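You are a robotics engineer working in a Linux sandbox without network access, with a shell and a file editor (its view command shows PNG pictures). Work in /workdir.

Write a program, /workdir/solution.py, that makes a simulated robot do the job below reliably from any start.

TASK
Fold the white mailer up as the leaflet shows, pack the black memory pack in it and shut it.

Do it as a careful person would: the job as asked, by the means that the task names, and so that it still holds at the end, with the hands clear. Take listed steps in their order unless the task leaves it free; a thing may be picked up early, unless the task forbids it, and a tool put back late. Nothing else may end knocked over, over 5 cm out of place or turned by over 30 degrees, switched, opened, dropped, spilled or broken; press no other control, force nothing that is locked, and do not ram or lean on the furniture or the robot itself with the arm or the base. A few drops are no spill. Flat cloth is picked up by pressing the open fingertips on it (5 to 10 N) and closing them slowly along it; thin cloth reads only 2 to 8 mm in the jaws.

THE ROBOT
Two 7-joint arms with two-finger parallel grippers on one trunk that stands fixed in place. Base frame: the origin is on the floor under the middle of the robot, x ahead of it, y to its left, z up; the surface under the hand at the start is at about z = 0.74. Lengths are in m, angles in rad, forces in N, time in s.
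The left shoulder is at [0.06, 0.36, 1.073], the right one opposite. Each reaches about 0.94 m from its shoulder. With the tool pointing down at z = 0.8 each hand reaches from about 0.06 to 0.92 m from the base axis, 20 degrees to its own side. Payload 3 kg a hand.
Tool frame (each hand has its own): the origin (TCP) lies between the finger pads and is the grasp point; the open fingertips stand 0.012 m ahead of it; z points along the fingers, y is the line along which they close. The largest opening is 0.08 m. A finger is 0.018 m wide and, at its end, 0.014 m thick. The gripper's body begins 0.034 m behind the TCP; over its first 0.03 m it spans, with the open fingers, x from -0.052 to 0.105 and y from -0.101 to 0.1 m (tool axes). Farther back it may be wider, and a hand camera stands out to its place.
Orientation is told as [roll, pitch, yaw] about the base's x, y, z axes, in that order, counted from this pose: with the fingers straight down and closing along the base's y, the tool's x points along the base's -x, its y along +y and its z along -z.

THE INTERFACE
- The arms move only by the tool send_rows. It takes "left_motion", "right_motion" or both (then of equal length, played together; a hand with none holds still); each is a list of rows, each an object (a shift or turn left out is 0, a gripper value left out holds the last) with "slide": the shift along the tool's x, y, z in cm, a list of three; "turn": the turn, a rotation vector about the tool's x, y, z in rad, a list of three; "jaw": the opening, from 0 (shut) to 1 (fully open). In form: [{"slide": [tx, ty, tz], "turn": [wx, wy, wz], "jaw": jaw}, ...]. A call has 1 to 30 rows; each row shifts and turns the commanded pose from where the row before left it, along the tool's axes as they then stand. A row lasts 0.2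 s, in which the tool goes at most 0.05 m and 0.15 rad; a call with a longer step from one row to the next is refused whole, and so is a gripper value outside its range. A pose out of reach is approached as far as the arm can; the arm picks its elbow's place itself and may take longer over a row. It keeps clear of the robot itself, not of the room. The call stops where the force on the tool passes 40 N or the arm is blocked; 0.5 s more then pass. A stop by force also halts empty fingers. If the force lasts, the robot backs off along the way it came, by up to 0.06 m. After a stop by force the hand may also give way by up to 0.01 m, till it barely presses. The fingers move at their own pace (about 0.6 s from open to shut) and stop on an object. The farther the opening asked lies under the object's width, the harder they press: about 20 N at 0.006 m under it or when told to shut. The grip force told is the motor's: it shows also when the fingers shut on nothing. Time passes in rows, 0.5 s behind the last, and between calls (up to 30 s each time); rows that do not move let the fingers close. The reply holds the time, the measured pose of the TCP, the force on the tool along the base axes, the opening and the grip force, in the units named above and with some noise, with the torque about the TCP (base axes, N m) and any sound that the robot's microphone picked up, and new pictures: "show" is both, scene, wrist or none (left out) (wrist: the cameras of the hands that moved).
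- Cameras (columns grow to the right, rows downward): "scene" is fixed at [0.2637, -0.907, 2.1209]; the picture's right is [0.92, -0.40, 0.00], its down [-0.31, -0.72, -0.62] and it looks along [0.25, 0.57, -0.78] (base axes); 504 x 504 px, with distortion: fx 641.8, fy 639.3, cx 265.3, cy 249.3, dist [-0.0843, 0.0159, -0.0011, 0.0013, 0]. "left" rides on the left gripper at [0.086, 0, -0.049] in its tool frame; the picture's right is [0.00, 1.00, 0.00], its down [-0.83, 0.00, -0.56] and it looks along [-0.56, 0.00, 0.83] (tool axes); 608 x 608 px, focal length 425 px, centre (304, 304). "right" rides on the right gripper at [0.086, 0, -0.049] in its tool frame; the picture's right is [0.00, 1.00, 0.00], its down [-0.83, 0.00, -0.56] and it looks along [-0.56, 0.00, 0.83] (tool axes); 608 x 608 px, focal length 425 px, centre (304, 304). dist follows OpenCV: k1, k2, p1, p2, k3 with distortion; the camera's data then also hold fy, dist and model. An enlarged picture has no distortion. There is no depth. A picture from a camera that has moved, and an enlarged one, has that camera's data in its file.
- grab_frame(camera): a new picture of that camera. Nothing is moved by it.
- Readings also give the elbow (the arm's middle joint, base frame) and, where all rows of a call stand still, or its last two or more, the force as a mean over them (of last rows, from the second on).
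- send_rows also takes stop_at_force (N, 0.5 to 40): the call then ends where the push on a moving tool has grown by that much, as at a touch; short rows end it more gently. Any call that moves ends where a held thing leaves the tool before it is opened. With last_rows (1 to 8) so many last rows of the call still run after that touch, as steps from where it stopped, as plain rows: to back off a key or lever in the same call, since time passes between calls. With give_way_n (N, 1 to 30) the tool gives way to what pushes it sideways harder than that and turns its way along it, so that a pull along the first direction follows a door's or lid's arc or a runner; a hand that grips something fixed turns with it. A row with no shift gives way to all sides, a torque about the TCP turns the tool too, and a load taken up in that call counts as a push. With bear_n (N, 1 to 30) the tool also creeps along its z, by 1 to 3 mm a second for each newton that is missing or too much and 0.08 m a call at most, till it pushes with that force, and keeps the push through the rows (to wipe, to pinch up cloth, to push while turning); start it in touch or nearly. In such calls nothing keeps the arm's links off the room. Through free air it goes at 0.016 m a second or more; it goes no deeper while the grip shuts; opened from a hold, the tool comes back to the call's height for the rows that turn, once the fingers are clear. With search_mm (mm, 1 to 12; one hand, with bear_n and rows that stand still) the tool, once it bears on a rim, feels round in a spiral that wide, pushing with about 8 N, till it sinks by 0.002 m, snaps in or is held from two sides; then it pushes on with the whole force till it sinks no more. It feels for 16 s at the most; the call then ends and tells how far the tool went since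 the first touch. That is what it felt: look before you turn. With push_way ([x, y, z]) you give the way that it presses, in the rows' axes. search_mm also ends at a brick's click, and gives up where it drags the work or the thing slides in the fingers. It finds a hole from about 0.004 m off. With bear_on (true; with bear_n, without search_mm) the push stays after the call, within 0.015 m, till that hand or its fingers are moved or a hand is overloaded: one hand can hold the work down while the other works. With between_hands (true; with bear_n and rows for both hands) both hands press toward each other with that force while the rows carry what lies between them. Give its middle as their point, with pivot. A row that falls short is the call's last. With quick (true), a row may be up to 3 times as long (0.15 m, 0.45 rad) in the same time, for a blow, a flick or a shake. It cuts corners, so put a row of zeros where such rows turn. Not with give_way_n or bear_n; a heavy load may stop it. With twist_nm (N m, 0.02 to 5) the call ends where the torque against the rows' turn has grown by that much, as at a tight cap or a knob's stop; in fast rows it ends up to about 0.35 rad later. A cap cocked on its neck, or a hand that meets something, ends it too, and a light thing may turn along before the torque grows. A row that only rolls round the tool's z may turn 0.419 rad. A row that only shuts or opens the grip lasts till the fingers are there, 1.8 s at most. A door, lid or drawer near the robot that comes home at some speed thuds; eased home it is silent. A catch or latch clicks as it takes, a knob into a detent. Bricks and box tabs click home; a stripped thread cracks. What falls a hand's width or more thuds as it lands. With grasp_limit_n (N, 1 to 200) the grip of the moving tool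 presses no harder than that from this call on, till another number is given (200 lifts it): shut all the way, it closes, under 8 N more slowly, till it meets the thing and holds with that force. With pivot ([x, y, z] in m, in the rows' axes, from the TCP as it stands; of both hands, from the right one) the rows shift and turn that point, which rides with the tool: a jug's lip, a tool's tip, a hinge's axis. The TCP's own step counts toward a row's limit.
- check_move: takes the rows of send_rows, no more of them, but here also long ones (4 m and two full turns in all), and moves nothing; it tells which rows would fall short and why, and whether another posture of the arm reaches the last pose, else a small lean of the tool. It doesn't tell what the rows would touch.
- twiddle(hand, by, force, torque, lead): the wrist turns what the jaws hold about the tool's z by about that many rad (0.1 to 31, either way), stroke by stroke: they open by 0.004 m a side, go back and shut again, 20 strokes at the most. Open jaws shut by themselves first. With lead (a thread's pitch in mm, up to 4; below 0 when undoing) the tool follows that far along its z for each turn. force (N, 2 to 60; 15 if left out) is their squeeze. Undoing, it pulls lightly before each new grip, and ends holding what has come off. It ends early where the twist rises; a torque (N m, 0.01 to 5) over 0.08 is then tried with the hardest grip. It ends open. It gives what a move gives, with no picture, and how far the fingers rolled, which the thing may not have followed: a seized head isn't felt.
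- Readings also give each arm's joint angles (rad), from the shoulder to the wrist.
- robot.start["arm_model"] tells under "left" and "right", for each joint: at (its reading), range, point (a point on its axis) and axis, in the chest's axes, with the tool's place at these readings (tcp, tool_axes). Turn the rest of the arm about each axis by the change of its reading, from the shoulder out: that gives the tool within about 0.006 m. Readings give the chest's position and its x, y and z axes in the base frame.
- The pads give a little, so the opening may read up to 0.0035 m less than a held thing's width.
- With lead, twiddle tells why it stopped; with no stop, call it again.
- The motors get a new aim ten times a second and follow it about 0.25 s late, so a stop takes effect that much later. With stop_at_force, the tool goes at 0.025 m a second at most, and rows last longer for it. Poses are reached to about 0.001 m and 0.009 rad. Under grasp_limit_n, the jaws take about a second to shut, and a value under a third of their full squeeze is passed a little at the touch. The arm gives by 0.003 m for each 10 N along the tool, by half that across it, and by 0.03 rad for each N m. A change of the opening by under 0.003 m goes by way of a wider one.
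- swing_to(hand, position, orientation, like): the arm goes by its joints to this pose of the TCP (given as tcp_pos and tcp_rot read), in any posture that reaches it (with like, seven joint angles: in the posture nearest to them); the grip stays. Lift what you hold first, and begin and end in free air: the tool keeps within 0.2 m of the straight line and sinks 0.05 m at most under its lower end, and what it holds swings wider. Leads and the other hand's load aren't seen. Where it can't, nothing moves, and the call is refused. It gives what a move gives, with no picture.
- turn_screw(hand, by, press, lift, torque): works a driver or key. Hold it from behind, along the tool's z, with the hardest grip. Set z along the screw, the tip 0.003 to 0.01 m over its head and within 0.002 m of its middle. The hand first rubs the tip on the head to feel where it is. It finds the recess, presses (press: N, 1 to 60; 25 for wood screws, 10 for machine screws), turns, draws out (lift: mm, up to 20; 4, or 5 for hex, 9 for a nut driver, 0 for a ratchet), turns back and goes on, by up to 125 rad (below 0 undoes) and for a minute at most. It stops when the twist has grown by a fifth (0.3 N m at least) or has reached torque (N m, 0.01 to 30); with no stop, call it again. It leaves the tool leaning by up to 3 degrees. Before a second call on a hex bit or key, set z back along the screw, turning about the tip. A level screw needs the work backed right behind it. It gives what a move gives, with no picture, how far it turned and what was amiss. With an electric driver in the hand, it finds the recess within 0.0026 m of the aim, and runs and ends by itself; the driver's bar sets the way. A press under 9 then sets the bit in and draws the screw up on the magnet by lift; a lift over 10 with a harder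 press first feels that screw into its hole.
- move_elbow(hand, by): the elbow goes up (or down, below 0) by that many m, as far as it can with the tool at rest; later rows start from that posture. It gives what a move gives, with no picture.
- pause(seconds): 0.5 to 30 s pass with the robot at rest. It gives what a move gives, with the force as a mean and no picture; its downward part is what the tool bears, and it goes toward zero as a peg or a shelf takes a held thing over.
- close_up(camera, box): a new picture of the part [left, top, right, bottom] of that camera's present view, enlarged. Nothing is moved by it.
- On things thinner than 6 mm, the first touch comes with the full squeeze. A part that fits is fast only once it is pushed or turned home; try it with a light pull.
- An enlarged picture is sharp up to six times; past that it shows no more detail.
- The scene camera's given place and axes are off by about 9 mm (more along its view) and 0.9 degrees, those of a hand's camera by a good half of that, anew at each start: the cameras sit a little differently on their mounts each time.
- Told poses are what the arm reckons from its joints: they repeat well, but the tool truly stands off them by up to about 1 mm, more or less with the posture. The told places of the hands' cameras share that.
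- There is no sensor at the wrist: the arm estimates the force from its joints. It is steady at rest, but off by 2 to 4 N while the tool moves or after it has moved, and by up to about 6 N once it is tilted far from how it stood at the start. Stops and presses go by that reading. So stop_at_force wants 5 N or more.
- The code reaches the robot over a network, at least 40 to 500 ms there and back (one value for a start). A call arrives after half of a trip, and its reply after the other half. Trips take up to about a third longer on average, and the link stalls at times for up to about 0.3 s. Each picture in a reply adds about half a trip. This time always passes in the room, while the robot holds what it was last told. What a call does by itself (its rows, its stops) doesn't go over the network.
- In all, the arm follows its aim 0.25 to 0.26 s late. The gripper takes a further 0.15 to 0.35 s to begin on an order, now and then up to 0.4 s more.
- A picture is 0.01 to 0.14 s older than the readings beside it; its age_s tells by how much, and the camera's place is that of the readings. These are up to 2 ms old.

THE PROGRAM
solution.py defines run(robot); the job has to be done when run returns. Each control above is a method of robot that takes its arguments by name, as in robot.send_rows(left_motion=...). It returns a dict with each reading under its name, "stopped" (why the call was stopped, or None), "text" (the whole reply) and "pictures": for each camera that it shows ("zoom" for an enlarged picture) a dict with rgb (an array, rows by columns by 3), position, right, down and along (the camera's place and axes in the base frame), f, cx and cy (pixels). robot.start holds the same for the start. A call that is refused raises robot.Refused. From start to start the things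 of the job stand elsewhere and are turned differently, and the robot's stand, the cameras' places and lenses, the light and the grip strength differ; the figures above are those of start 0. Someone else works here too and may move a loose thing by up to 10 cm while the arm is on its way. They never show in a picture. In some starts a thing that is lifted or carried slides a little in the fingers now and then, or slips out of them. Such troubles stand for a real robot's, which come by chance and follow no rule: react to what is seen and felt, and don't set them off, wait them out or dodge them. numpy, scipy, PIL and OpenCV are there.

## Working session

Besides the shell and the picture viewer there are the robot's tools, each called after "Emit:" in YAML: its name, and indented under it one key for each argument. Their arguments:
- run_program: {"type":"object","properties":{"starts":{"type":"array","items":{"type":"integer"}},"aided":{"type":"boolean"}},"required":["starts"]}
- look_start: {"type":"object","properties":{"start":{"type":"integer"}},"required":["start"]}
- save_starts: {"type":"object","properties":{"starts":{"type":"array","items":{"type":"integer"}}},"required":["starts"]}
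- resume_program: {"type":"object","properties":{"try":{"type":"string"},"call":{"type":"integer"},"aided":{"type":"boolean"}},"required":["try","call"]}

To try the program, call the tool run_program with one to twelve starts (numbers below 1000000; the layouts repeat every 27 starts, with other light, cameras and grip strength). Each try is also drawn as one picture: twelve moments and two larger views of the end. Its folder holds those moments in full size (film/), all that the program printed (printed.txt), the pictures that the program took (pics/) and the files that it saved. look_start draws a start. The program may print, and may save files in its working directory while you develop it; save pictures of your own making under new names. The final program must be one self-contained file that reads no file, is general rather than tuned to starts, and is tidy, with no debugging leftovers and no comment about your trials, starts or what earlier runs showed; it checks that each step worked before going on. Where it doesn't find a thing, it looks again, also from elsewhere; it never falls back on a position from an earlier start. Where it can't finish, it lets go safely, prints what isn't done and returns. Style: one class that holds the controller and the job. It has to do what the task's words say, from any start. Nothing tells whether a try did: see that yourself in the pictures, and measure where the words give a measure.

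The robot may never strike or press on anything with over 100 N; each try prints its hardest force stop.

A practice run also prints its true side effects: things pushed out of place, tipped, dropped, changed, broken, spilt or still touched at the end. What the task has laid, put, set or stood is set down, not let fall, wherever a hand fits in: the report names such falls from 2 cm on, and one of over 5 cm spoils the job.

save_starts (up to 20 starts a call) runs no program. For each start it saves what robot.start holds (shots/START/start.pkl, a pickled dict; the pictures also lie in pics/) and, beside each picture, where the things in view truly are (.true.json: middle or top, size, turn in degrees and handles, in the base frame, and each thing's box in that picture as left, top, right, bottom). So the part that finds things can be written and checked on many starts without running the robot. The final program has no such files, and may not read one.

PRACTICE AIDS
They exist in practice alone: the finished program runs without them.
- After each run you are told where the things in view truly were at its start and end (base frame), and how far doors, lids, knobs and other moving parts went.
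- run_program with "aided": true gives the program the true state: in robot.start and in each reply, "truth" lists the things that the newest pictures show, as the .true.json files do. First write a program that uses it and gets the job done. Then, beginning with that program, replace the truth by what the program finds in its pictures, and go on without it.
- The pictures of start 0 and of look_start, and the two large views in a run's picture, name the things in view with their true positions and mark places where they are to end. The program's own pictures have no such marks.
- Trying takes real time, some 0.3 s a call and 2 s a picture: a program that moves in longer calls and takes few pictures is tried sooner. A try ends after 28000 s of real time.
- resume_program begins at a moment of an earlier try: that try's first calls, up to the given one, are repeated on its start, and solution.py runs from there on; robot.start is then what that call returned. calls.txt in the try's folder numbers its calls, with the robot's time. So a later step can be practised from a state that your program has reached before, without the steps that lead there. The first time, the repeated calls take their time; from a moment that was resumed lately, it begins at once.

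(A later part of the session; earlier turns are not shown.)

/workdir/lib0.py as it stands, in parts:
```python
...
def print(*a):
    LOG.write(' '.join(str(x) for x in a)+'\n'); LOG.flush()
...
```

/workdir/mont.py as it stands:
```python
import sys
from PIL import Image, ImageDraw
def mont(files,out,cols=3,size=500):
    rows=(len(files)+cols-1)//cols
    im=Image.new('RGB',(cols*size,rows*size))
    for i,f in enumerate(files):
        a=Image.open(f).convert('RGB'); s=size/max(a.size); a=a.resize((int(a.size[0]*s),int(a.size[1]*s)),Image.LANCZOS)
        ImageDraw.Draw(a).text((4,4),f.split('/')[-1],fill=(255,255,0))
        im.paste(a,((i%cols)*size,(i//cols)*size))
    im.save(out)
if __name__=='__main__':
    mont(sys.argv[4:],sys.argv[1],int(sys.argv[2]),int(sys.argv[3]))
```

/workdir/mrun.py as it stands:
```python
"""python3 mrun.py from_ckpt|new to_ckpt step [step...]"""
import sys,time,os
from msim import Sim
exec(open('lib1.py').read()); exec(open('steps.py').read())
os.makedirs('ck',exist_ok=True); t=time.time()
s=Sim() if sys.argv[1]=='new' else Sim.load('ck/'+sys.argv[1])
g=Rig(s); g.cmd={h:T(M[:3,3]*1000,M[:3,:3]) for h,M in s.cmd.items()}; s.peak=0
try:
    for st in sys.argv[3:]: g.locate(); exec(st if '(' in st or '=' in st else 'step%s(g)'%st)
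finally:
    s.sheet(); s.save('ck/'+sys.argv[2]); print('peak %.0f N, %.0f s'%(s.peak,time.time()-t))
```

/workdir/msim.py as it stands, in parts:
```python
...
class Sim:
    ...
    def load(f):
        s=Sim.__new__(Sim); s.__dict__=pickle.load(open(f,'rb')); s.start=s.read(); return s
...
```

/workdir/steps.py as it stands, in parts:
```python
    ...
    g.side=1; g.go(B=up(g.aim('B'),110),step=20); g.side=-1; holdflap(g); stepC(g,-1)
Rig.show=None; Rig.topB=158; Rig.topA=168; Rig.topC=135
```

```bash
cd /workdir && sed -i 's/topB=158/topB=136/; s/topA=168/topA=148/' steps.py && python3 mrun.py new B B |tail -3; python3 mrun.py B A A | tail -5; python3 mrun.py A C C C2;  python3 mrun.py C D D
```

```text
[18] 34s 150 A[  0. -33.  33.] F[ 0. -4.  8.] B[-0. 38.  7.] F[-0.  0. 15.] box d[0.2 2.1] 0.1 tilt 0.0 | fw 132 lfe -3 rfe -3
[20] 44s free A[ -0. -83.  85.] F[-0.  0.  0.] B[-0. 38.  7.] F[-0.  0. 15.] box d[0.2 2.3] 0.0 tilt 0.0 | fw 79
peak 21 N, 28 s
[19] 87s held A[-16.  33.  27.] F[0. 8. 9.] B[-162.   -0.    6.] F[-0. -0. 17.] box d[-0.6 -8.9] -2.2 tilt 0.0 | bw 134 fw 79 lbe -4 rbe -4
   [20] MODEL touch: lid / right side
[20] 90s free A[-16. 114.  39.] F[0. 0. 0.] B[-162.   -0.    6.] F[-0. -0. 17.] box d[-0.6 -9.5] -2.4 tilt 0.0 | bw 79 fw 79
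[21] 93s off A[220. 100. 130.] F[0. 0. 0.] B[-162.   -0.    6.] F[-0. -0. 17.] box d[-0.6 -9.5] -2.4 tilt 0.0 | bw 79 fw 79
peak 18 N, 21 s
   [1] MODEL touch: right lid wing / right side
[1] 95s behind A[122.  95.  22.] F[6. 1. 9.] B[-162.    3.    6.] F[-0. -0. 17.] box d[-0.1  0.1] 0.0 tilt 0.0 | fw 79
   [2] MODEL touch: right lid wing / right side
[2] 99s 90 A[109.  15.  27.] F[ 2. -2.  7.] B[-162.    3.    6.] F[-0. -0. 17.] box d[-0.2  0.8] 0.2 tilt 0.0 | bw 16 fw 79
   [3] MODEL touch: right lid wing / right side
[3] 101s 150 A[72. 16. 27.] F[ 3. -2.  7.] B[-162.    3.    6.] F[-0. -0. 17.] box d[-0.2  0.8] 0.3 tilt 0.0 | bw 14 fw 79
   [4] MODEL touch: right lid wing / right side
   [5] MODEL touch: right lid wing / right side, right body / right lid wing
[5] 107s free A[ 100. -105.   70.] F[0. 0. 0.] B[-161.    3.    6.] F[ 0.  0. 17.] box d[-0.1  1. ] 0.3 tilt 0.0 | bw 62 fw 79
[6] 110s 150 A[ 72. -19.  20.] F[ 1. -1.  0.] B[-163.    3.    6.] F[-3.  1. 17.] box d[-12.3  32.7] 11.2 tilt 0.0 | bw 62 fw 95 rfe 12
[8] 115s free A[160. -30.  90.] F[0. 0. 0.] B[-162.    3.    6.] F[-0.  0. 18.] box d[-12.   33.9] 11.6 tilt 0.0 | bw 62 fw 79 rfe 12
[15] 126s behind A[120.  94.  18.] F[-0.  0.  0.] B[-162.    0.    6.] F[-0.  0. 17.] box d[0. 0.] 0.0 tilt 0.0 | bw 63 fw 79 rfe 12
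   [16] MODEL touch: left lid wing / left side, left body / left lid wing
[16] 131s 90 A[109.  15.  24.] F[ 4. -1.  1.] B[-163.    0.    6.] F[-2.  0. 17.] box d[ 1.7 -0.7] 0.3 tilt 0.5 | bw 52 fw 79 lbe 85 rfe 12
   [17] MODEL touch: left lid wing / left side, left body / left lid wing
[17] 132s 150 A[72. 17. 25.] F[ 4. -1.  1.] B[-163.    0.    6.] F[-2.  0. 17.] box d[2.5 0.9] -0.3 tilt 4.4 | bw 48 fw 79 lbe 53 rfe 12
   [18] MODEL touch: left lid wing / left side
   [19] MODEL touch: left lid wing / left side, left body / left lid wing
[19] 138s free A[ 100. -105.   70.] F[-0.  0.  0.] B[-162.    0.    6.] F[-0.  0. 17.] box d[2.8 4.4] -1.5 tilt 0.0 | bw 62 fw 79 lbe 53 rfe 12
[20] 142s 150 A[ 72. -19.  20.] F[ 1. -1.  0.] B[-163.    0.    6.] F[-2.  0. 17.] box d[13.2 32.5] -11.2 tilt 0.0 | bw 62 fw 95 lbe 53 lfe 10 rfe 12
[22] 147s free A[160. -30.  90.] F[-0.  0.  0.] B[-162.    0.    6.] F[-1.  0. 17.] box d[13.1 33.2] -11.5 tilt 0.0 | bw 62 fw 79 lbe 53 lfe 10 rfe 12
peak 35 N, 16 s
   [2] MODEL touch: lid / right body, left body / tuck flap
   [3] MODEL touch: lid / right body, left body / tuck flap, right body / right lid wing
   [4] MODEL touch: left body / tuck flap, right body / right lid wing
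   [5] MODEL touch: left body / tuck flap, right body / right lid wing, left body / lid
[5] 154s held A[187.   0.  94.] F[ 4. -1.  2.] B[-67. -57.  19.] F[-2. -2. -1.] box d[-42.3  13.6] -8.8 tilt 11.6 | bw 66 fw 88 lbe 53 lfe 10 rfe 7 riw 4 row 1 rwt 5
   [6] MODEL touch: left body / tuck flap, right body / right lid wing
   [7] MODEL touch: right body / right lid wing
[7] 158s touch A[161.  -0.   6.] F[-0.  0.  0.] B[-65. -56.  19.] F[3. 9. 2.] box d[-40.5  14.2] -9.1 tilt 3.9 | bw 62 fw 89 lbe 53 lfe 10 low 2 lwt 1 rfe 9 row -5
   [8] MODEL touch: right body / right lid wing
[8] 160s lift A[154.  -0.  27.] F[-0.  0.  0.] B[-65. -56.  19.] F[ -3. -10.   1.] box d[-43.6   9.8] -6.6 tilt 5.9 | bw 61 fw 84 lbe 53 lfe 10 rfe 7 row -4
   [9] MODEL touch: right body / right lid wing, right body / right front ear, left side / tuck flap
[9] 165s up A[ 55.  -0. 108.] F[-0.  0.  0.] B[-65. -56.  19.] F[-1. -2. -1.] box d[-44.   11.1] -7.4 tilt 6.1 | bw 59 fw 84 lbe 53 lfe 10 low 1 rfe 8 row -4
   [10] MODEL touch: right body / right lid wing, left side / tuck flap
[10] 166s over A[21. -0. 93.] F[-0.  0.  0.] B[-65. -56.  19.] F[ 0. -0.  0.] box d[-44.4  11. ] -7.4 tilt 5.9 | bw 58 fw 84 lbe 53 lfe 10 low 1 rfe 7 row -4
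peak 21 N, 5 s
```

View /workdir/v/a.png

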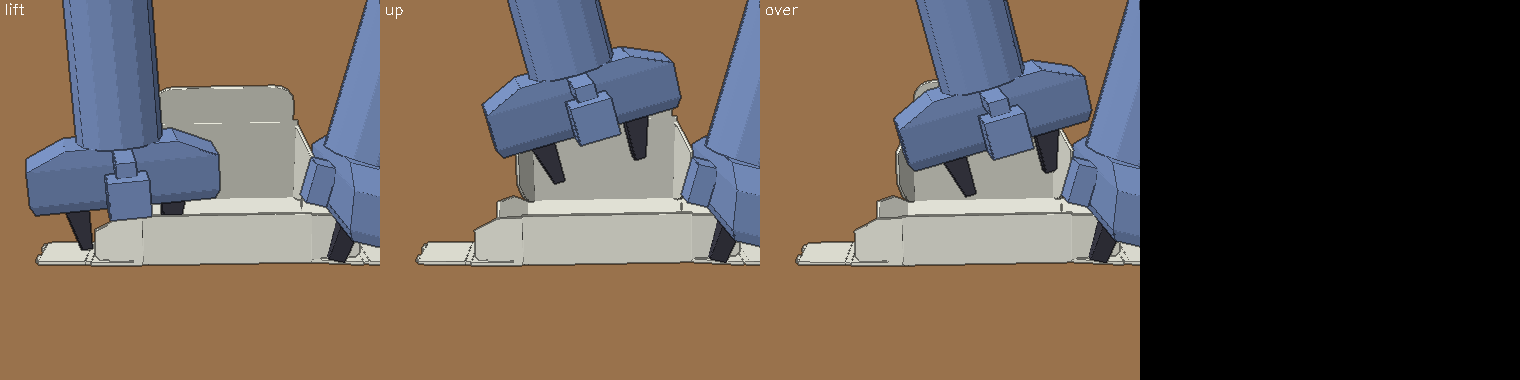

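```bash
cd /workdir && ls && wc -l *.py
```

```text
ck
e1.py
e10.py
e10b.py
e2.py
e3.py
e4.py
e5.py
e6.py
e7.py
e8.py
e9.py
e9r.py
last.sh
lib0.py
lib1.py
mont.py
mrun.py
msim.py
pics
rect.py
runs
shots
solution.py
start0
steps.py
topv.py
v
   27 e1.py
   28 e10.py
   28 e10b.py
   22 e2.py
   11 e3.py
   30 e4.py
   22 e5.py
   26 e6.py
   19 e7.py
   33 e8.py
   38 e9.py
   33 e9r.py
   79 lib0.py
   91 lib1.py
   12 mont.py
   11 mrun.py
  155 msim.py
    6 rect.py
  107 solution.py
   74 steps.py
   24 topv.py
  876 total
```

```bash
cd /workdir && cat lib1.py && cat steps.py && cat mrun.py
```

```text
import numpy as np
from scipy.spatial.transform import Rotation as Rot
R0=np.diag([-1.,1.,-1.])
np.set_printoptions(precision=4,suppress=True,linewidth=200)
def rot(axis,deg): return Rot.from_euler(axis,deg,degrees=True).as_matrix()
def T(p,R):
    M=np.eye(4); M[:3,:3]=R; M[:3,3]=p; return M
def tr(*p): return T(p,np.eye(3))
def sin(d): return np.sin(np.radians(d))
def cos(d): return np.cos(np.radians(d))
def interp(A,B,s):
    w=Rot.from_matrix(A[:3,:3].T@B[:3,:3]).as_rotvec()
    return T(A[:3,3]+(B[:3,3]-A[:3,3])*s, A[:3,:3]@Rot.from_rotvec(w*s).as_matrix())
def gap(A,B):
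    return np.linalg.norm(A[:3,3]-B[:3,3]), Rot.from_matrix(A[:3,:3].T@B[:3,:3]).magnitude()
def hand(p,cam,lu=0,lv=0,at=(0,0,12.1)):
    """box-frame pose (mm): tool point `at` lies at p, camera side toward cam, top of the hand leaning by lu,lv degrees toward +u,+v"""
    R=Rot.from_rotvec(np.radians([-lv,lu,0])).as_matrix()@rot('z',cam-180)@R0
    return T(np.array(p,float)-R@np.array(at,float),R)
def tips(a,b,lean,x=-8.7):
    """tip corners (tool x) of the -y finger at a and the +y finger at b; lean toward the camera"""
    a=np.array(a,float); b=np.array(b,float); y=(b-a)/np.linalg.norm(b-a)
    z=np.array([0,0,-1.]); z-=y*(z@y); z/=np.linalg.norm(z)
    R=np.c_[np.cross(y,z),y,z]@rot('y',-lean)
    return T((a+b)/2-R@[x,0,12.1],R)
def up(M,h): return tr(0,0,h)@M
class Rig:
    """poses in mm; A = the hand that works, B = the other; side=+1: A is the right hand; side=-1 mirrors everything"""
    def __init__(s,robot):
        s.r=robot; s.last=dict(robot.start); s.cmd={h:s.pose(h) for h in('left','right')}; s.th={}; s.n=0; s.fresh=set(); s.take(robot.start); s.n=0; s.side=1; s.model=hasattr(robot,'view'); s.locate()
    def pose(s,h):
        return T(np.array(s.last[h+'_tcp_pos'])*1000,Rot.from_euler('xyz',s.last[h+'_tcp_rot']).as_matrix()@R0)
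    def take(s,r):
        s.n+=1
        s.last.update({k:v for k,v in r.items() if k!='pictures'}); s.pics=r.get('pictures',{})
        t=r.get('truth')
        if t:
            s.fresh=set()
            for x in (t['things'] if isinstance(t,dict) else t): s.th[x['name'].replace('white mailer ','')]=x; s.fresh.add(x['name'].replace('white mailer ',''))
        for l in r.get('text','').split('\n'):
            if any(w in l.lower() for w in('sound','click','thud','heard','short','out of reach','model')): print('   [%d] '%s.n+l[:250])
        return r
    def locate(s,cam=None):
        if cam: s.take(s.r.grab_frame(camera=cam))
        m=s.th['white mailer']; s.box=T([m['centre'][0]*1000,m['centre'][1]*1000,740],rot('z',m['yaw']))
    def h(s,k): return 'right' if (k=='A')==(s.side>0) else 'left'
    def world(s,M): return s.box@np.diag([s.side,1,1,1.])@M@np.diag([1,s.side,1,1.])
    def local(s,M): return np.diag([s.side,1,1,1.])@np.linalg.inv(s.box)@M@np.diag([1,s.side,1,1.])
    def at(s,k,p=(0,0,12.1)): return (s.local(s.pose(s.h(k)))@[*p,1])[:3]
    def aim(s,k): return s.local(s.cmd[s.h(k)])
    def f(s,k): return np.array(s.last[s.h(k)+'_force'])@s.box[:3,:3]*[s.side,1,1]
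    def st(s,label,view=None):
        m=s.th['white mailer']; d=(np.r_[np.array(m['centre'][:2])*1000,740]-s.box[:3,3])@s.box[:3,:3]; ab=lambda k:''.join(w[0] for w in k.split())
        print('[%d] %.0fs %s A%s F%s B%s F%s box d%s %.1f tilt %s | '%(s.n,s.last['clock'],label,s.at('A').round(0),s.f('A').round(0),s.at('B').round(0),s.f('B').round(0),d[:2].round(1),(m['yaw']-np.degrees(np.arctan2(s.box[1,0],s.box[0,0]))+180)%360-180,m['tilt'])+' '.join('%s %.0f'%(ab(k),s.th[k]['now']) for k in sorted(s.fresh) if 'now' in s.th[k] and abs(s.th[k]['now'])>0.9 and (not hasattr(s,'only') or any(o in k for o in s.only))))
        if s.model and view is not False: s.r.view(label=label,**(view or getattr(s,'vw',{})))
    def rows(s,h,poses,jaw):
        out=[]; A=s.cmd[h]
        for B in poses:
            D=np.linalg.inv(A)@B
            row={'slide':[float(x) for x in D[:3,3]/10],'turn':[float(x) for x in Rot.from_matrix(D[:3,:3]).as_rotvec()]}
            if jaw is not None: row['jaw']=float(jaw/80)
            out.append(row); A=B
        return out
    def go(s,A=None,B=None,step=40,turn=0.12,ja=None,jb=None,show=None,**kw):
        w={s.h(k):[s.world(M) for M in (p if isinstance(p,list) else [p])] for k,p in(('A',A),('B',B)) if p is not None}; jaw={s.h('A'):ja,s.h('B'):jb}
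        N=max(len(p) for p in w.values())
        for h in w: w[h]=w[h]+[w[h][-1]]*(N-len(w[h]))
        path={h:[] for h in w}; prev={h:s.cmd[h] for h in w}
        for i in range(N):
            n=max(1,max(int(np.ceil(max(gap(prev[h],w[h][i])[0]/step,gap(prev[h],w[h][i])[1]/turn)-1e-6)) for h in w))
            for h in w:
                path[h]+=[interp(prev[h],w[h][i],(k+1)/n) for k in range(n)]; prev[h]=w[h][i]
        n=len(next(iter(path.values())))
        for a in range(0,n,30):
            args={h+'_motion':s.rows(h,path[h][a:a+30],jaw[h]) for h in w}
            if show and a+30>=n: args['show']=show
            r=s.take(s.r.send_rows(**args,**kw))
            for h in w: s.cmd[h]=path[h][min(a+30,n)-1]
            if r['stopped'] or 'bear_n' in kw or 'out of reach' in r['text']:
                if r['stopped'] and not 'stop_at_force' in kw: print('   [%d] stopped:'%s.n,r['stopped'][:90])
                for h in w: s.cmd[h]=s.pose(h)
                break
        return r
    def wait(s,t): return s.take(s.r.pause(seconds=t))
    def look(s,c): return s.take(s.r.grab_frame(camera=c if c=='scene' else s.h(c)))
    def grip(s,k,j,n=4,**kw): return s.go(**{k:[s.aim(k)]*n,'j'+k.lower():j},**kw)
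    def press(s,k,M,force):
        """come down on pose M (touching) and push with force, with no sideways load"""
        s.go(**{k:up(M,3)},step=20); f0=s.f(k); s.go(**{k:up(M,-force/2.4*0.7)},step=2)
        for i in range(2):
            d=s.f(k)-f0; s.go(**{k:tr(d[0]/5,d[1]/5,(d[2]-force)/2.6)@s.aim(k)},step=2)
def stepB(g):
    """front wall; A = left hand pushes"""
    g.side=-1; g.only=('front',); g.vw=dict(az=0,el=8,dist=0.4,at=(0,-0.03,0.1))
    H=hand([0,12,3],90,0,25,at=(8.7,0,12.1))
    W=lambda va,za,vb,zb,lean=0: tips([28,va,za],[-28,vb,zb],lean)
    g.go(A=up(W(-120,0,-120,0),60),B=up(H,60),ja=44,jb=80)
    g.press('B',H,17); g.st('hold',False)
    g.go(A=[W(-116,8,-120,8),W(-114,1,-120,1.5)],step=10); g.go(A=W(-112,0.3,-120,1),step=1)
    g.go(A=W(-104.5,0,-111.5,1),step=1); g.st('touch',False)
    g.go(A=[W(-104.5+0.1*z,z,-112+0.1*z,1.2+z*0.1) for z in np.arange(1.5,9.1,1.5)],show=g.show); g.st('lift')
    g.go(A=[W(-103.5-k*0.2,9,-111+k*1.4,2.0) for k in range(1,7)],show=g.show); g.st('swap',False)
    def arc(t,l=20,inter=0,below=8):
        r=53-inter; v,z=-56.5-r*cos(t)+sin(t),1.5+r*sin(t)+cos(t); a=max(t,90-l)
        v+=below*cos(a); z-=below*sin(a)
        return W(v,z,v,z,l)
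    g.go(A=[arc(t,l,i) for t,l,i in((12,0,4.5),(20,5,4),(30,12,3),(45,20,1))],step=3,turn=0.04,show=g.show); g.st('45')
    g.go(A=[arc(t) for t in list(range(52,101,8))+list(range(92,35,-12))],step=12,show=g.show); g.st('100',False)
    H=hand([0,46,3],90,0,25,at=(8.7,0,12.1))
    g.go(B=[up(g.aim('B'),12),up(H,8)],step=20); g.press('B',H,15)
    g.go(A=[arc(t) for t in range(50,121,7)]+[arc(t,20-(t-120)/4) for t in np.linspace(124,g.topB,8)],step=8,show=g.show); g.st('150')
    g.wait(8)
    g.go(A=[arc(t,12,-2) for t in np.linspace(g.topB,85,8)]+[tr(0,-15,40)@arc(85,12)],step=15,show=g.show); g.st('free')
    g.go(B=up(g.aim('B'),60),step=20)
def holdflap(g):
    H=hand([-170,0,3],180,-20,0,at=(8.7,0,12.1))
    g.go(B=up(H,100),jb=80); g.press('B',H,17)
def stepA(g):
    """back wall; A = right hand pushes, B holds the left flap"""
    g.side=1; g.only=('back','lid','tuck','front wall','outer'); g.vw=dict(az=0,el=8,dist=0.62,at=(0,0.06,0.15))
    W=lambda va,za,vb,zb,lean=0: tips([-44,va,za],[12,vb,zb],lean)
    g.go(A=up(g.aim('A'),40),B=up(g.aim('B'),40))
    g.go(A=up(W(280,0,280,0),60),ja=44); holdflap(g)
    g.go(A=[W(275,8,277,8),W(272,1,277,1.5)],step=20); g.go(A=W(269,0.3,276,1),step=1)
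    g.go(A=W(263,0,270,1),step=1); g.st('touch',False)
    g.go(A=[W(263-0.16*z,z,270-0.16*z,1.2+z*0.22) for z in np.arange(2.5,28,2.5)],show=g.show); g.st('lift',False)
    g.go(A=[W(258.5+k*0.3,27.5,265.5-k*1.5,7) for k in range(1,6)],show=g.show); g.st('swap')
    def arc(t,l,inter,below,r):
        v,z=56.5+r*cos(t)+1.5*sin(t),1.5+r*sin(t)-1.5*cos(t)
        return W(v,z,v,z,l)
    g.go(A=[W(258,8,258,8,0),W(254,10,254,10,14),W(250,14,250,14,27)],step=4,turn=0.07,show=g.show); g.st('lean')
    g.go(A=[arc(t,27,0,0,194+t/10) for t in(7,12,18,25,33,42,51,60)],step=20,show=g.show); g.st('60',False)
    g.go(A=[arc(t,max(20,27-(t-60)/5),0,0,198) for t in range(68,133,8)],step=32,show=g.show); g.st('130')
    g.go(A=[arc(t,20,0,0,r) for t,r in((129,150),(126,90),(124,42))],step=12,show=g.show); g.st('slid')
    g.go(A=[arc(t,20-(t-124)/4,0,0,42) for t in np.linspace(128,g.topA,10)],step=4,show=g.show); g.st('150')
    g.wait(8); g.look('A'); g.st('held',False)
    g.go(A=[arc(t,l,0,0,42) for t,l in((140,15),(120,25),(100,28),(85,28))]+[tr(0,45,0)@arc(85,28,0,0,42)],step=12,show=g.show); g.st('free')
    g.go(A=[tr(60,20,50)@g.aim('A'),hand([220,100,130],20,20,0)]); g.st('off')
def stepC(g,side=1):
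    """ears on the worker's side"""
    g.side=side; g.only=('ear','front wall','back wall'); g.vw=dict(az=-35 if side>0 else -145,el=35,dist=0.5,at=(0,0,0.08))
    def E(sv,e,cam,lean,r=36,z=18,off=14):
        p=np.array([90+r*cos(e)+off*sin(e),sv*(56.5-r*sin(e)+off*cos(e)),z])
        return hand(p,cam,lean*cos(cam),lean*sin(cam))
    g.go(A=[up(E(1,-35,10,28,46),40),E(1,-35,10,28,46)],ja=0); g.st('behind',False)
    g.go(A=[E(1,e,c,l,r,z) for e,c,l,r,z in((-15,5,28,46,18),(10,0,28,45,18),(35,-5,28,44,18),(60,-12,26,43,20),(75,-45,20,42,22),(85,-90,13,42,24))],step=12,show=g.show); g.st('90')
    g.go(A=[E(1,e,-90,13,42,24) for e in(105,120,g.topC)],step=8,show=g.show); g.st('150'); g.wait(3)
    g.go(A=[E(1,e,-90,13,42,24) for e in(115,95,75,55)]+[hand([150,0,70],-90,0,-10),hand([100,-105,70],-90,0,0)],step=25,show=g.show); g.st('free',False)
    g.go(A=[E(-1,e,-90,0,40,20) for e in(-65,-45,-25,0,20,40,60,80,100,120,g.topC)],step=15,show=g.show); g.st('150'); g.wait(3)
    g.go(A=[E(-1,e,-90,0,40,20) for e in(115,95,75,55)]+[hand([160,-30,90],-90,0,0)],step=25,show=g.show); g.st('free')
def pinch(g):
    """B takes the front wall near its far end"""
    H=lambda z: hand([-68,-56.5,z],180,-15,0,at=(0,0,0))
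    g.go(B=[up(g.aim('B'),100-g.at('B')[2]),H(100)],jb=30); g.go(B=H(36),step=20); g.grip('B',0,6); g.go(B=H(31),step=2)
def stepD(g,side=-1):
    g.side=side; g.only=('ear','wall'); g.vw=dict(az=-90,el=15,dist=0.42,at=(0.04*side,0,0.08))
    P=lambda u,z,lu,gap=80,v=0: hand([u,v,z],-90,lu,0,at=(0,-gap/2,12.1))   # tip of the outer finger's pad
    g.go(A=P(225,90,4),ja=80); pinch(g); g.st('held',False)
    g.go(A=[P(216,10,4),P(212,1.8,4)],step=20); g.go(A=P(201,1.2,4),step=1.5); g.st('touch',False)
    g.go(A=[P(201-0.3*z,z,4) for z in range(3,25,3)],show=g.show); g.st('lift')
    g.go(A=[P(93.2+r*cos(t),r*sin(t),l) for t,r,l in((18,104,8),(25,103,12),(35,101,15),(45,100,15),(60,100,15),(75,100,15),(90,98,15))],step=8,show=g.show); g.st('up')
    g.go(A=[P(93.2+r*cos(t),54+r*sin(t),l) for t,r,l in((105,44,15),(120,44,15),(140,44,15))],step=8,show=g.show); g.st('over')
def stepC2(g):
    g.side=1; g.go(B=up(g.aim('B'),110),step=20); g.side=-1; holdflap(g); stepC(g,-1)
Rig.show=None; Rig.topB=136; Rig.topA=148; Rig.topC=135
"""python3 mrun.py from_ckpt|new to_ckpt step [step...]"""
import sys,time,os
from msim import Sim
exec(open('lib1.py').read()); exec(open('steps.py').read())
os.makedirs('ck',exist_ok=True); t=time.time()
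s=Sim() if sys.argv[1]=='new' else Sim.load('ck/'+sys.argv[1])
g=Rig(s); g.cmd={h:T(M[:3,3]*1000,M[:3,:3]) for h,M in s.cmd.items()}; s.peak=0
try:
    for st in sys.argv[3:]: g.locate(); exec(st if '(' in st or '=' in st else 'step%s(g)'%st)
finally:
    s.sheet(); s.save('ck/'+sys.argv[2]); print('peak %.0f N, %.0f s'%(s.peak,time.time()-t))
```

View /workdir/start0/pics/000_scene.png

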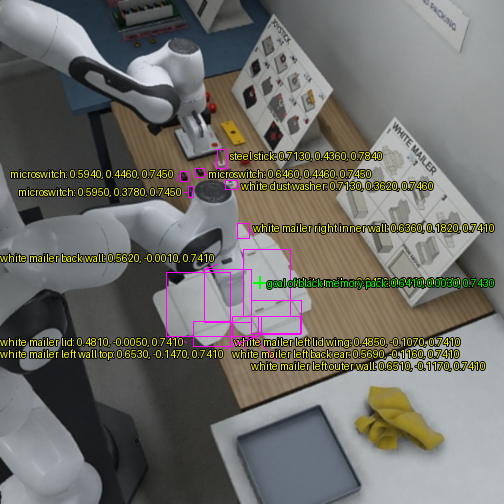

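```bash
cd /workdir && ls pics v runs runs/001* runs/001*/pics | head -120; cat lib0.py | head -40; cat last.sh
```

```text
pics:

runs:
003_start25
004_start4
005_start4
006_start26
007_start26
008_start26
009_start4
010_start4
011_start26
012_start4
013_start26
014_start26
015_start4
016_start26
017_start26
018_start26
019_start26
020_start26

v:
a.png
b.png
scenes0.png
scenes1.png
scenes2.png
import numpy as np, pickle, time
from scipy.spatial.transform import Rotation as Rot
R0=np.diag([-1.,1.,-1.])
np.set_printoptions(precision=4,suppress=True,linewidth=200)
def rot(axis,deg): return Rot.from_euler(axis,deg,degrees=True).as_matrix()
def T(p,R):
    M=np.eye(4); M[:3,:3]=R; M[:3,3]=p; return M
def tr(*p): return T(p,np.eye(3))
def rt(axis,deg): return T([0,0,0],rot(axis,deg))
def interp(A,B,s):
    w=Rot.from_matrix(A[:3,:3].T@B[:3,:3]).as_rotvec()
    return T(A[:3,3]+(B[:3,3]-A[:3,3])*s, A[:3,:3]@Rot.from_rotvec(w*s).as_matrix())
def gap(A,B):
    return np.linalg.norm(A[:3,3]-B[:3,3]), Rot.from_matrix(A[:3,:3].T@B[:3,:3]).magnitude()
class Rig:
    def __init__(s,robot):
        s.r=robot; s.last=dict(robot.start); s.cmd={h:s.pose(h) for h in('left','right')}; s.th={}; s.n=0; s.take(robot.start); s.n=0
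    def pose(s,h):
        return T(s.last[h+'_tcp_pos'],Rot.from_euler('xyz',s.last[h+'_tcp_rot']).as_matrix()@R0)
    def take(s,r):
        s.n+=1
        s.last.update({k:v for k,v in r.items() if k!='pictures'}); s.pics=r.get('pictures',{})
        t=r.get('truth')
        if t:
            s.fresh=set()
            for x in (t['things'] if isinstance(t,dict) else t): s.th[x['name'].replace('white mailer ','')]=x; s.fresh.add(x['name'].replace('white mailer ',''))
        for l in r.get('text','').split('\n'):
            if any(w in l.lower() for w in('sound','click','thud','heard','short')): print('   [%d] '%s.n+l[:300])
        return r
    def box(s):
        m=s.th['white mailer']; return T([m['centre'][0],m['centre'][1],0.74],rot('z',m['yaw']))
    def angles(s):
        m=s.th['white mailer']
        return '[%d] box %s %s tilt %s | '%(s.n,m['centre'],m['yaw'],m['tilt'])+', '.join('%s %g'%(k,s.th[k]['now']) for k in sorted(s.fresh) if 'now' in s.th[k] and abs(s.th[k]['now'])>0.4)
    def rows(s,h,poses,jaws=None):
        out=[]; A=s.cmd[h]
        for i,B in enumerate(poses):
            D=np.linalg.inv(A)@B
            row={'slide':[float(x) for x in D[:3,3]*100],'turn':[float(x) for x in Rot.from_matrix(D[:3,:3]).as_rotvec()]}
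            if jaws is not None and jaws[i] is not None: row['jaw']=float(jaws[i])
d=$(ls -d /workdir/runs/* | sort -V | tail -1); echo $d; cat $d/log.txt 2>/dev/null | cut -c1-${1:-400}ls: cannot access 'runs/001*': No such file or directory
ls: cannot access 'runs/001*/pics': No such file or directory
```

```bash
cd /workdir && sed -n 40,80p lib0.py; ls runs/003_start25 runs/003_start25/pics runs/004_start4/pics | head -60; ls shots/0 shots/0/*; python3 -c "
import json;d=json.load(open([f for f in __import__('glob').glob('shots/0/**/*scene*.true.json',recursive=True)][0]));print(json.dumps(d)[:3000])"
```

```text
            if jaws is not None and jaws[i] is not None: row['jaw']=float(jaws[i])
            out.append(row); A=B
        return out
    def go(s,left=None,right=None,step=0.04,turn=0.12,jaw=None,show=None,**kw):
        w={h:(p if isinstance(p,list) else [p]) for h,p in(('left',left),('right',right)) if p is not None}
        N=max(len(p) for p in w.values())
        for h in w: w[h]=w[h]+[w[h][-1]]*(N-len(w[h]))
        path={h:[] for h in w}; prev={h:s.cmd[h] for h in w}
        for i in range(N):
            n=max(1,max(int(np.ceil(max(gap(prev[h],w[h][i])[0]/step,gap(prev[h],w[h][i])[1]/turn)-1e-6)) for h in w))
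            for h in w:
                path[h]+=[interp(prev[h],w[h][i],(k+1)/n) for k in range(n)]; prev[h]=w[h][i]
        n=len(next(iter(path.values())))
        for a in range(0,n,30):
            args={}
            for h in w:
                P=path[h][a:a+30]; j=jaw.get(h) if isinstance(jaw,dict) else jaw
                args[h+'_motion']=s.rows(h,P,[j]*len(P))
            if show and a+30>=n: args['show']=show
            r=s.take(s.r.send_rows(**args,**kw))
            for h in w: s.cmd[h]=path[h][min(a+30,n)-1]
            if r['stopped'] or 'bear_n' in kw:
                if r['stopped']: print('   [%d] stopped:'%s.n,r['stopped'])
                for h in w: s.cmd[h]=s.pose(h)
                break
        for h in w:
            d,a=gap(s.cmd[h],s.pose(h))
            if d>0.004 or a>0.04: print('   [%d] %s off by %.4f %.3f'%(s.n,h,d,a))
        return r
    def grab(s,c): return s.take(s.r.grab_frame(camera=c))
    def zoom(s,c,b): return s.take(s.r.close_up(camera=c,box=[int(x) for x in b]))
    def jaw(s,h,j,n=4): return s.go(**{h:[s.cmd[h]]*n},jaw=j)
    def f(s,h): return np.array(s.last[h+'_force'])
LOG=open('log.txt','w')
def print(*a):
    LOG.write(' '.join(str(x) for x in a)+'\n'); LOG.flush()
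def tool(p,cam,lean=0,roll=0,at=(0,0,12)):
    """p mm in the box frame of the tool point `at`; cam: direction of the camera side (deg); lean>0 toward the camera"""
    R=rot('z',cam-180)@rot('y',-lean)@rot('x',roll)@R0
    return T((np.array(p,float)-R@np.array(at,float))/1000,R)
runs/003_start25:
calls.txt
film
film.png
pics
printed.txt
solution.py

runs/003_start25/pics:
000_left.json
000_left.png
000_right.json
000_right.png
000_scene.json
000_scene.png
001_zoom.json
001_zoom.png
002_zoom.json
002_zoom.png
003_zoom.json
003_zoom.png
004_zoom.json
004_zoom.png
005_zoom.json
005_zoom.png
006_zoom.json
006_zoom.png
007_zoom.json
007_zoom.png

runs/004_start4/pics:
000_left.json
000_left.png
000_right.json
000_right.png
000_scene.json
000_scene.png
001_left.json
001_left.png
001_right.json
001_right.png
001_scene.json
001_scene.png
002_zoom.json
002_zoom.png
003_zoom.json
003_zoom.png
004_zoom.json
004_zoom.png
005_zoom.json
005_zoom.png
006_right.json
006_right.png
022_left.json
022_left.png
022_right.json
022_right.png
024_left.json
024_left.png
024_right.json
shots/0/start.pkl

shots/0:
pics
start.pkl

shots/0/pics:
000_left.json
000_left.png
000_left.true.json
000_right.json
000_right.png
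000_right.true.json
000_scene.json
000_scene.png
000_scene.true.json
{"time_s": 0.0, "things": [{"name": "white mailer", "centre": [0.645, 0.003, 0.741], "size": [0.186, 0.113, 0.003], "yaw": 93.0, "tilt": 0, "foot_top_z": [0.74, 0.743], "box": [243, 249, 290, 316]}, {"name": "black memory pack", "centre": [0.607, 0.264, 0.753], "size": [0.088, 0.052, 0.026], "yaw": 13.0, "tilt": 0, "foot_top_z": [0.74, 0.766]}, {"name": "white mailer inside", "top": [0.641, 0.003, 0.743], "size": [0.142, 0.086], "yaw": 93.0}, {"name": "white mailer left lid wing", "centre": [0.485, -0.107, 0.741], "handles": [[0.474, -0.124, 0.741]], "moves": "turns", "axis": [-1.0, -0.05, 0.0], "pivot": [0.487, -0.087, 0.741], "now": 0.0, "shut_open": [90.0, 0.0], "box": [193, 321, 230, 346]}, {"name": "microswitch", "centre": [0.595, 0.378, 0.745], "size": [0.035, 0.019, 0.01], "yaw": -97.0, "tilt": 0, "foot_top_z": [0.74, 0.75], "box": [188, 186, 193, 197]}, {"name": "microswitch", "centre": [0.646, 0.378, 0.745], "size": [0.035, 0.019, 0.01], "yaw": -93.0, "tilt": 0, "foot_top_z": [0.74, 0.75]}, {"name": "white mailer left back ear", "centre": [0.569, -0.116, 0.741], "handles": [[0.574, -0.135, 0.741]], "moves": "turns", "axis": [-1.0, -0.05, 0.0], "pivot": [0.566, -0.091, 0.741], "now": 0.0, "shut_open": [90.0, 0.0], "box": [232, 316, 258, 336]}, {"name": "steel stick", "centre": [0.713, 0.436, 0.784], "size": [0.02, 0.02, 0.076], "yaw": -90.0, "tilt": 0, "foot_top_z": [0.746, 0.822], "box": [217, 149, 226, 168]}, {"name": "microswitch", "centre": [0.594, 0.446, 0.745], "size": [0.035, 0.019, 0.01], "yaw": -86.0, "tilt": 0, "foot_top_z": [0.74, 0.75], "box": [180, 171, 188, 181]}, {"name": "white dust washer", "centre": [0.713, 0.362, 0.746], "size": [0.038, 0.038, 0.012], "yaw": 90.0, "tilt": 0, "foot_top_z":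 [0.74, 0.752], "box": [225, 180, 237, 189]}, {"name": "microswitch", "centre": [0.646, 0.446, 0.745], "size": [0.035, 0.019, 0.01], "yaw": -81.0, "tilt": 0, "foot_top_z": [0.74, 0.75], "box": [195, 168, 204, 177]}, {"name": "white mailer lid", "centre": [0.481, -0.005, 0.741], "moves": "turns", "axis": [-0.05, 1.0, 0.0], "pivot": [0.536, -0.003, 0.741], "now": -0.0, "shut_open": [90.0, 0.0], "box": [166, 272, 230, 336]}, {"name": "white mailer back wall", "centre": [0.562, -0.001, 0.741], "moves": "turns", "axis": [-0.05, 1.0, 0.0], "pivot": [0.589, 0.0, 0.741], "now": -0.0, "shut_open": [90.0, 0.0], "box": [204, 269, 251, 322]}, {"name": "white mailer right inner wall", "centre": [0.636, 0.182, 0.741], "handles": [[0.635, 0.2, 0.741]], "moves": "turns", "axis": [1.0, 0.05, 0.0], "pivot": [0.638, 0.156, 0.741], "now": 0.0, "shut_open": [90.0, 0.0], "box": [237, 223, 249, 238]}, {"name": "white mailer left outer wall", "centre": [0.651, -0.117, 0.741], "moves": "turns", "axis": [-1.0, -0.05, 0.0], "pivot": [0.65, -0.09, 0.741], "now": -0.0, "shut_open": [90.0, 0.0], "box": [251, 300, 301, 333]}, {"name": "white mailer left wall top", "centre": [0.653, -0.147, 0.741], "moves": "turns", "axis": [-1.0, -0.05, 0.0], "pivot": [0.653, -0.143,
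```

```bash
cd /workdir && python3 mont.py v/a.png 3 500 runs/003_start25/pics/00[1-6]_zoom.png
```

```text
(no output)
```

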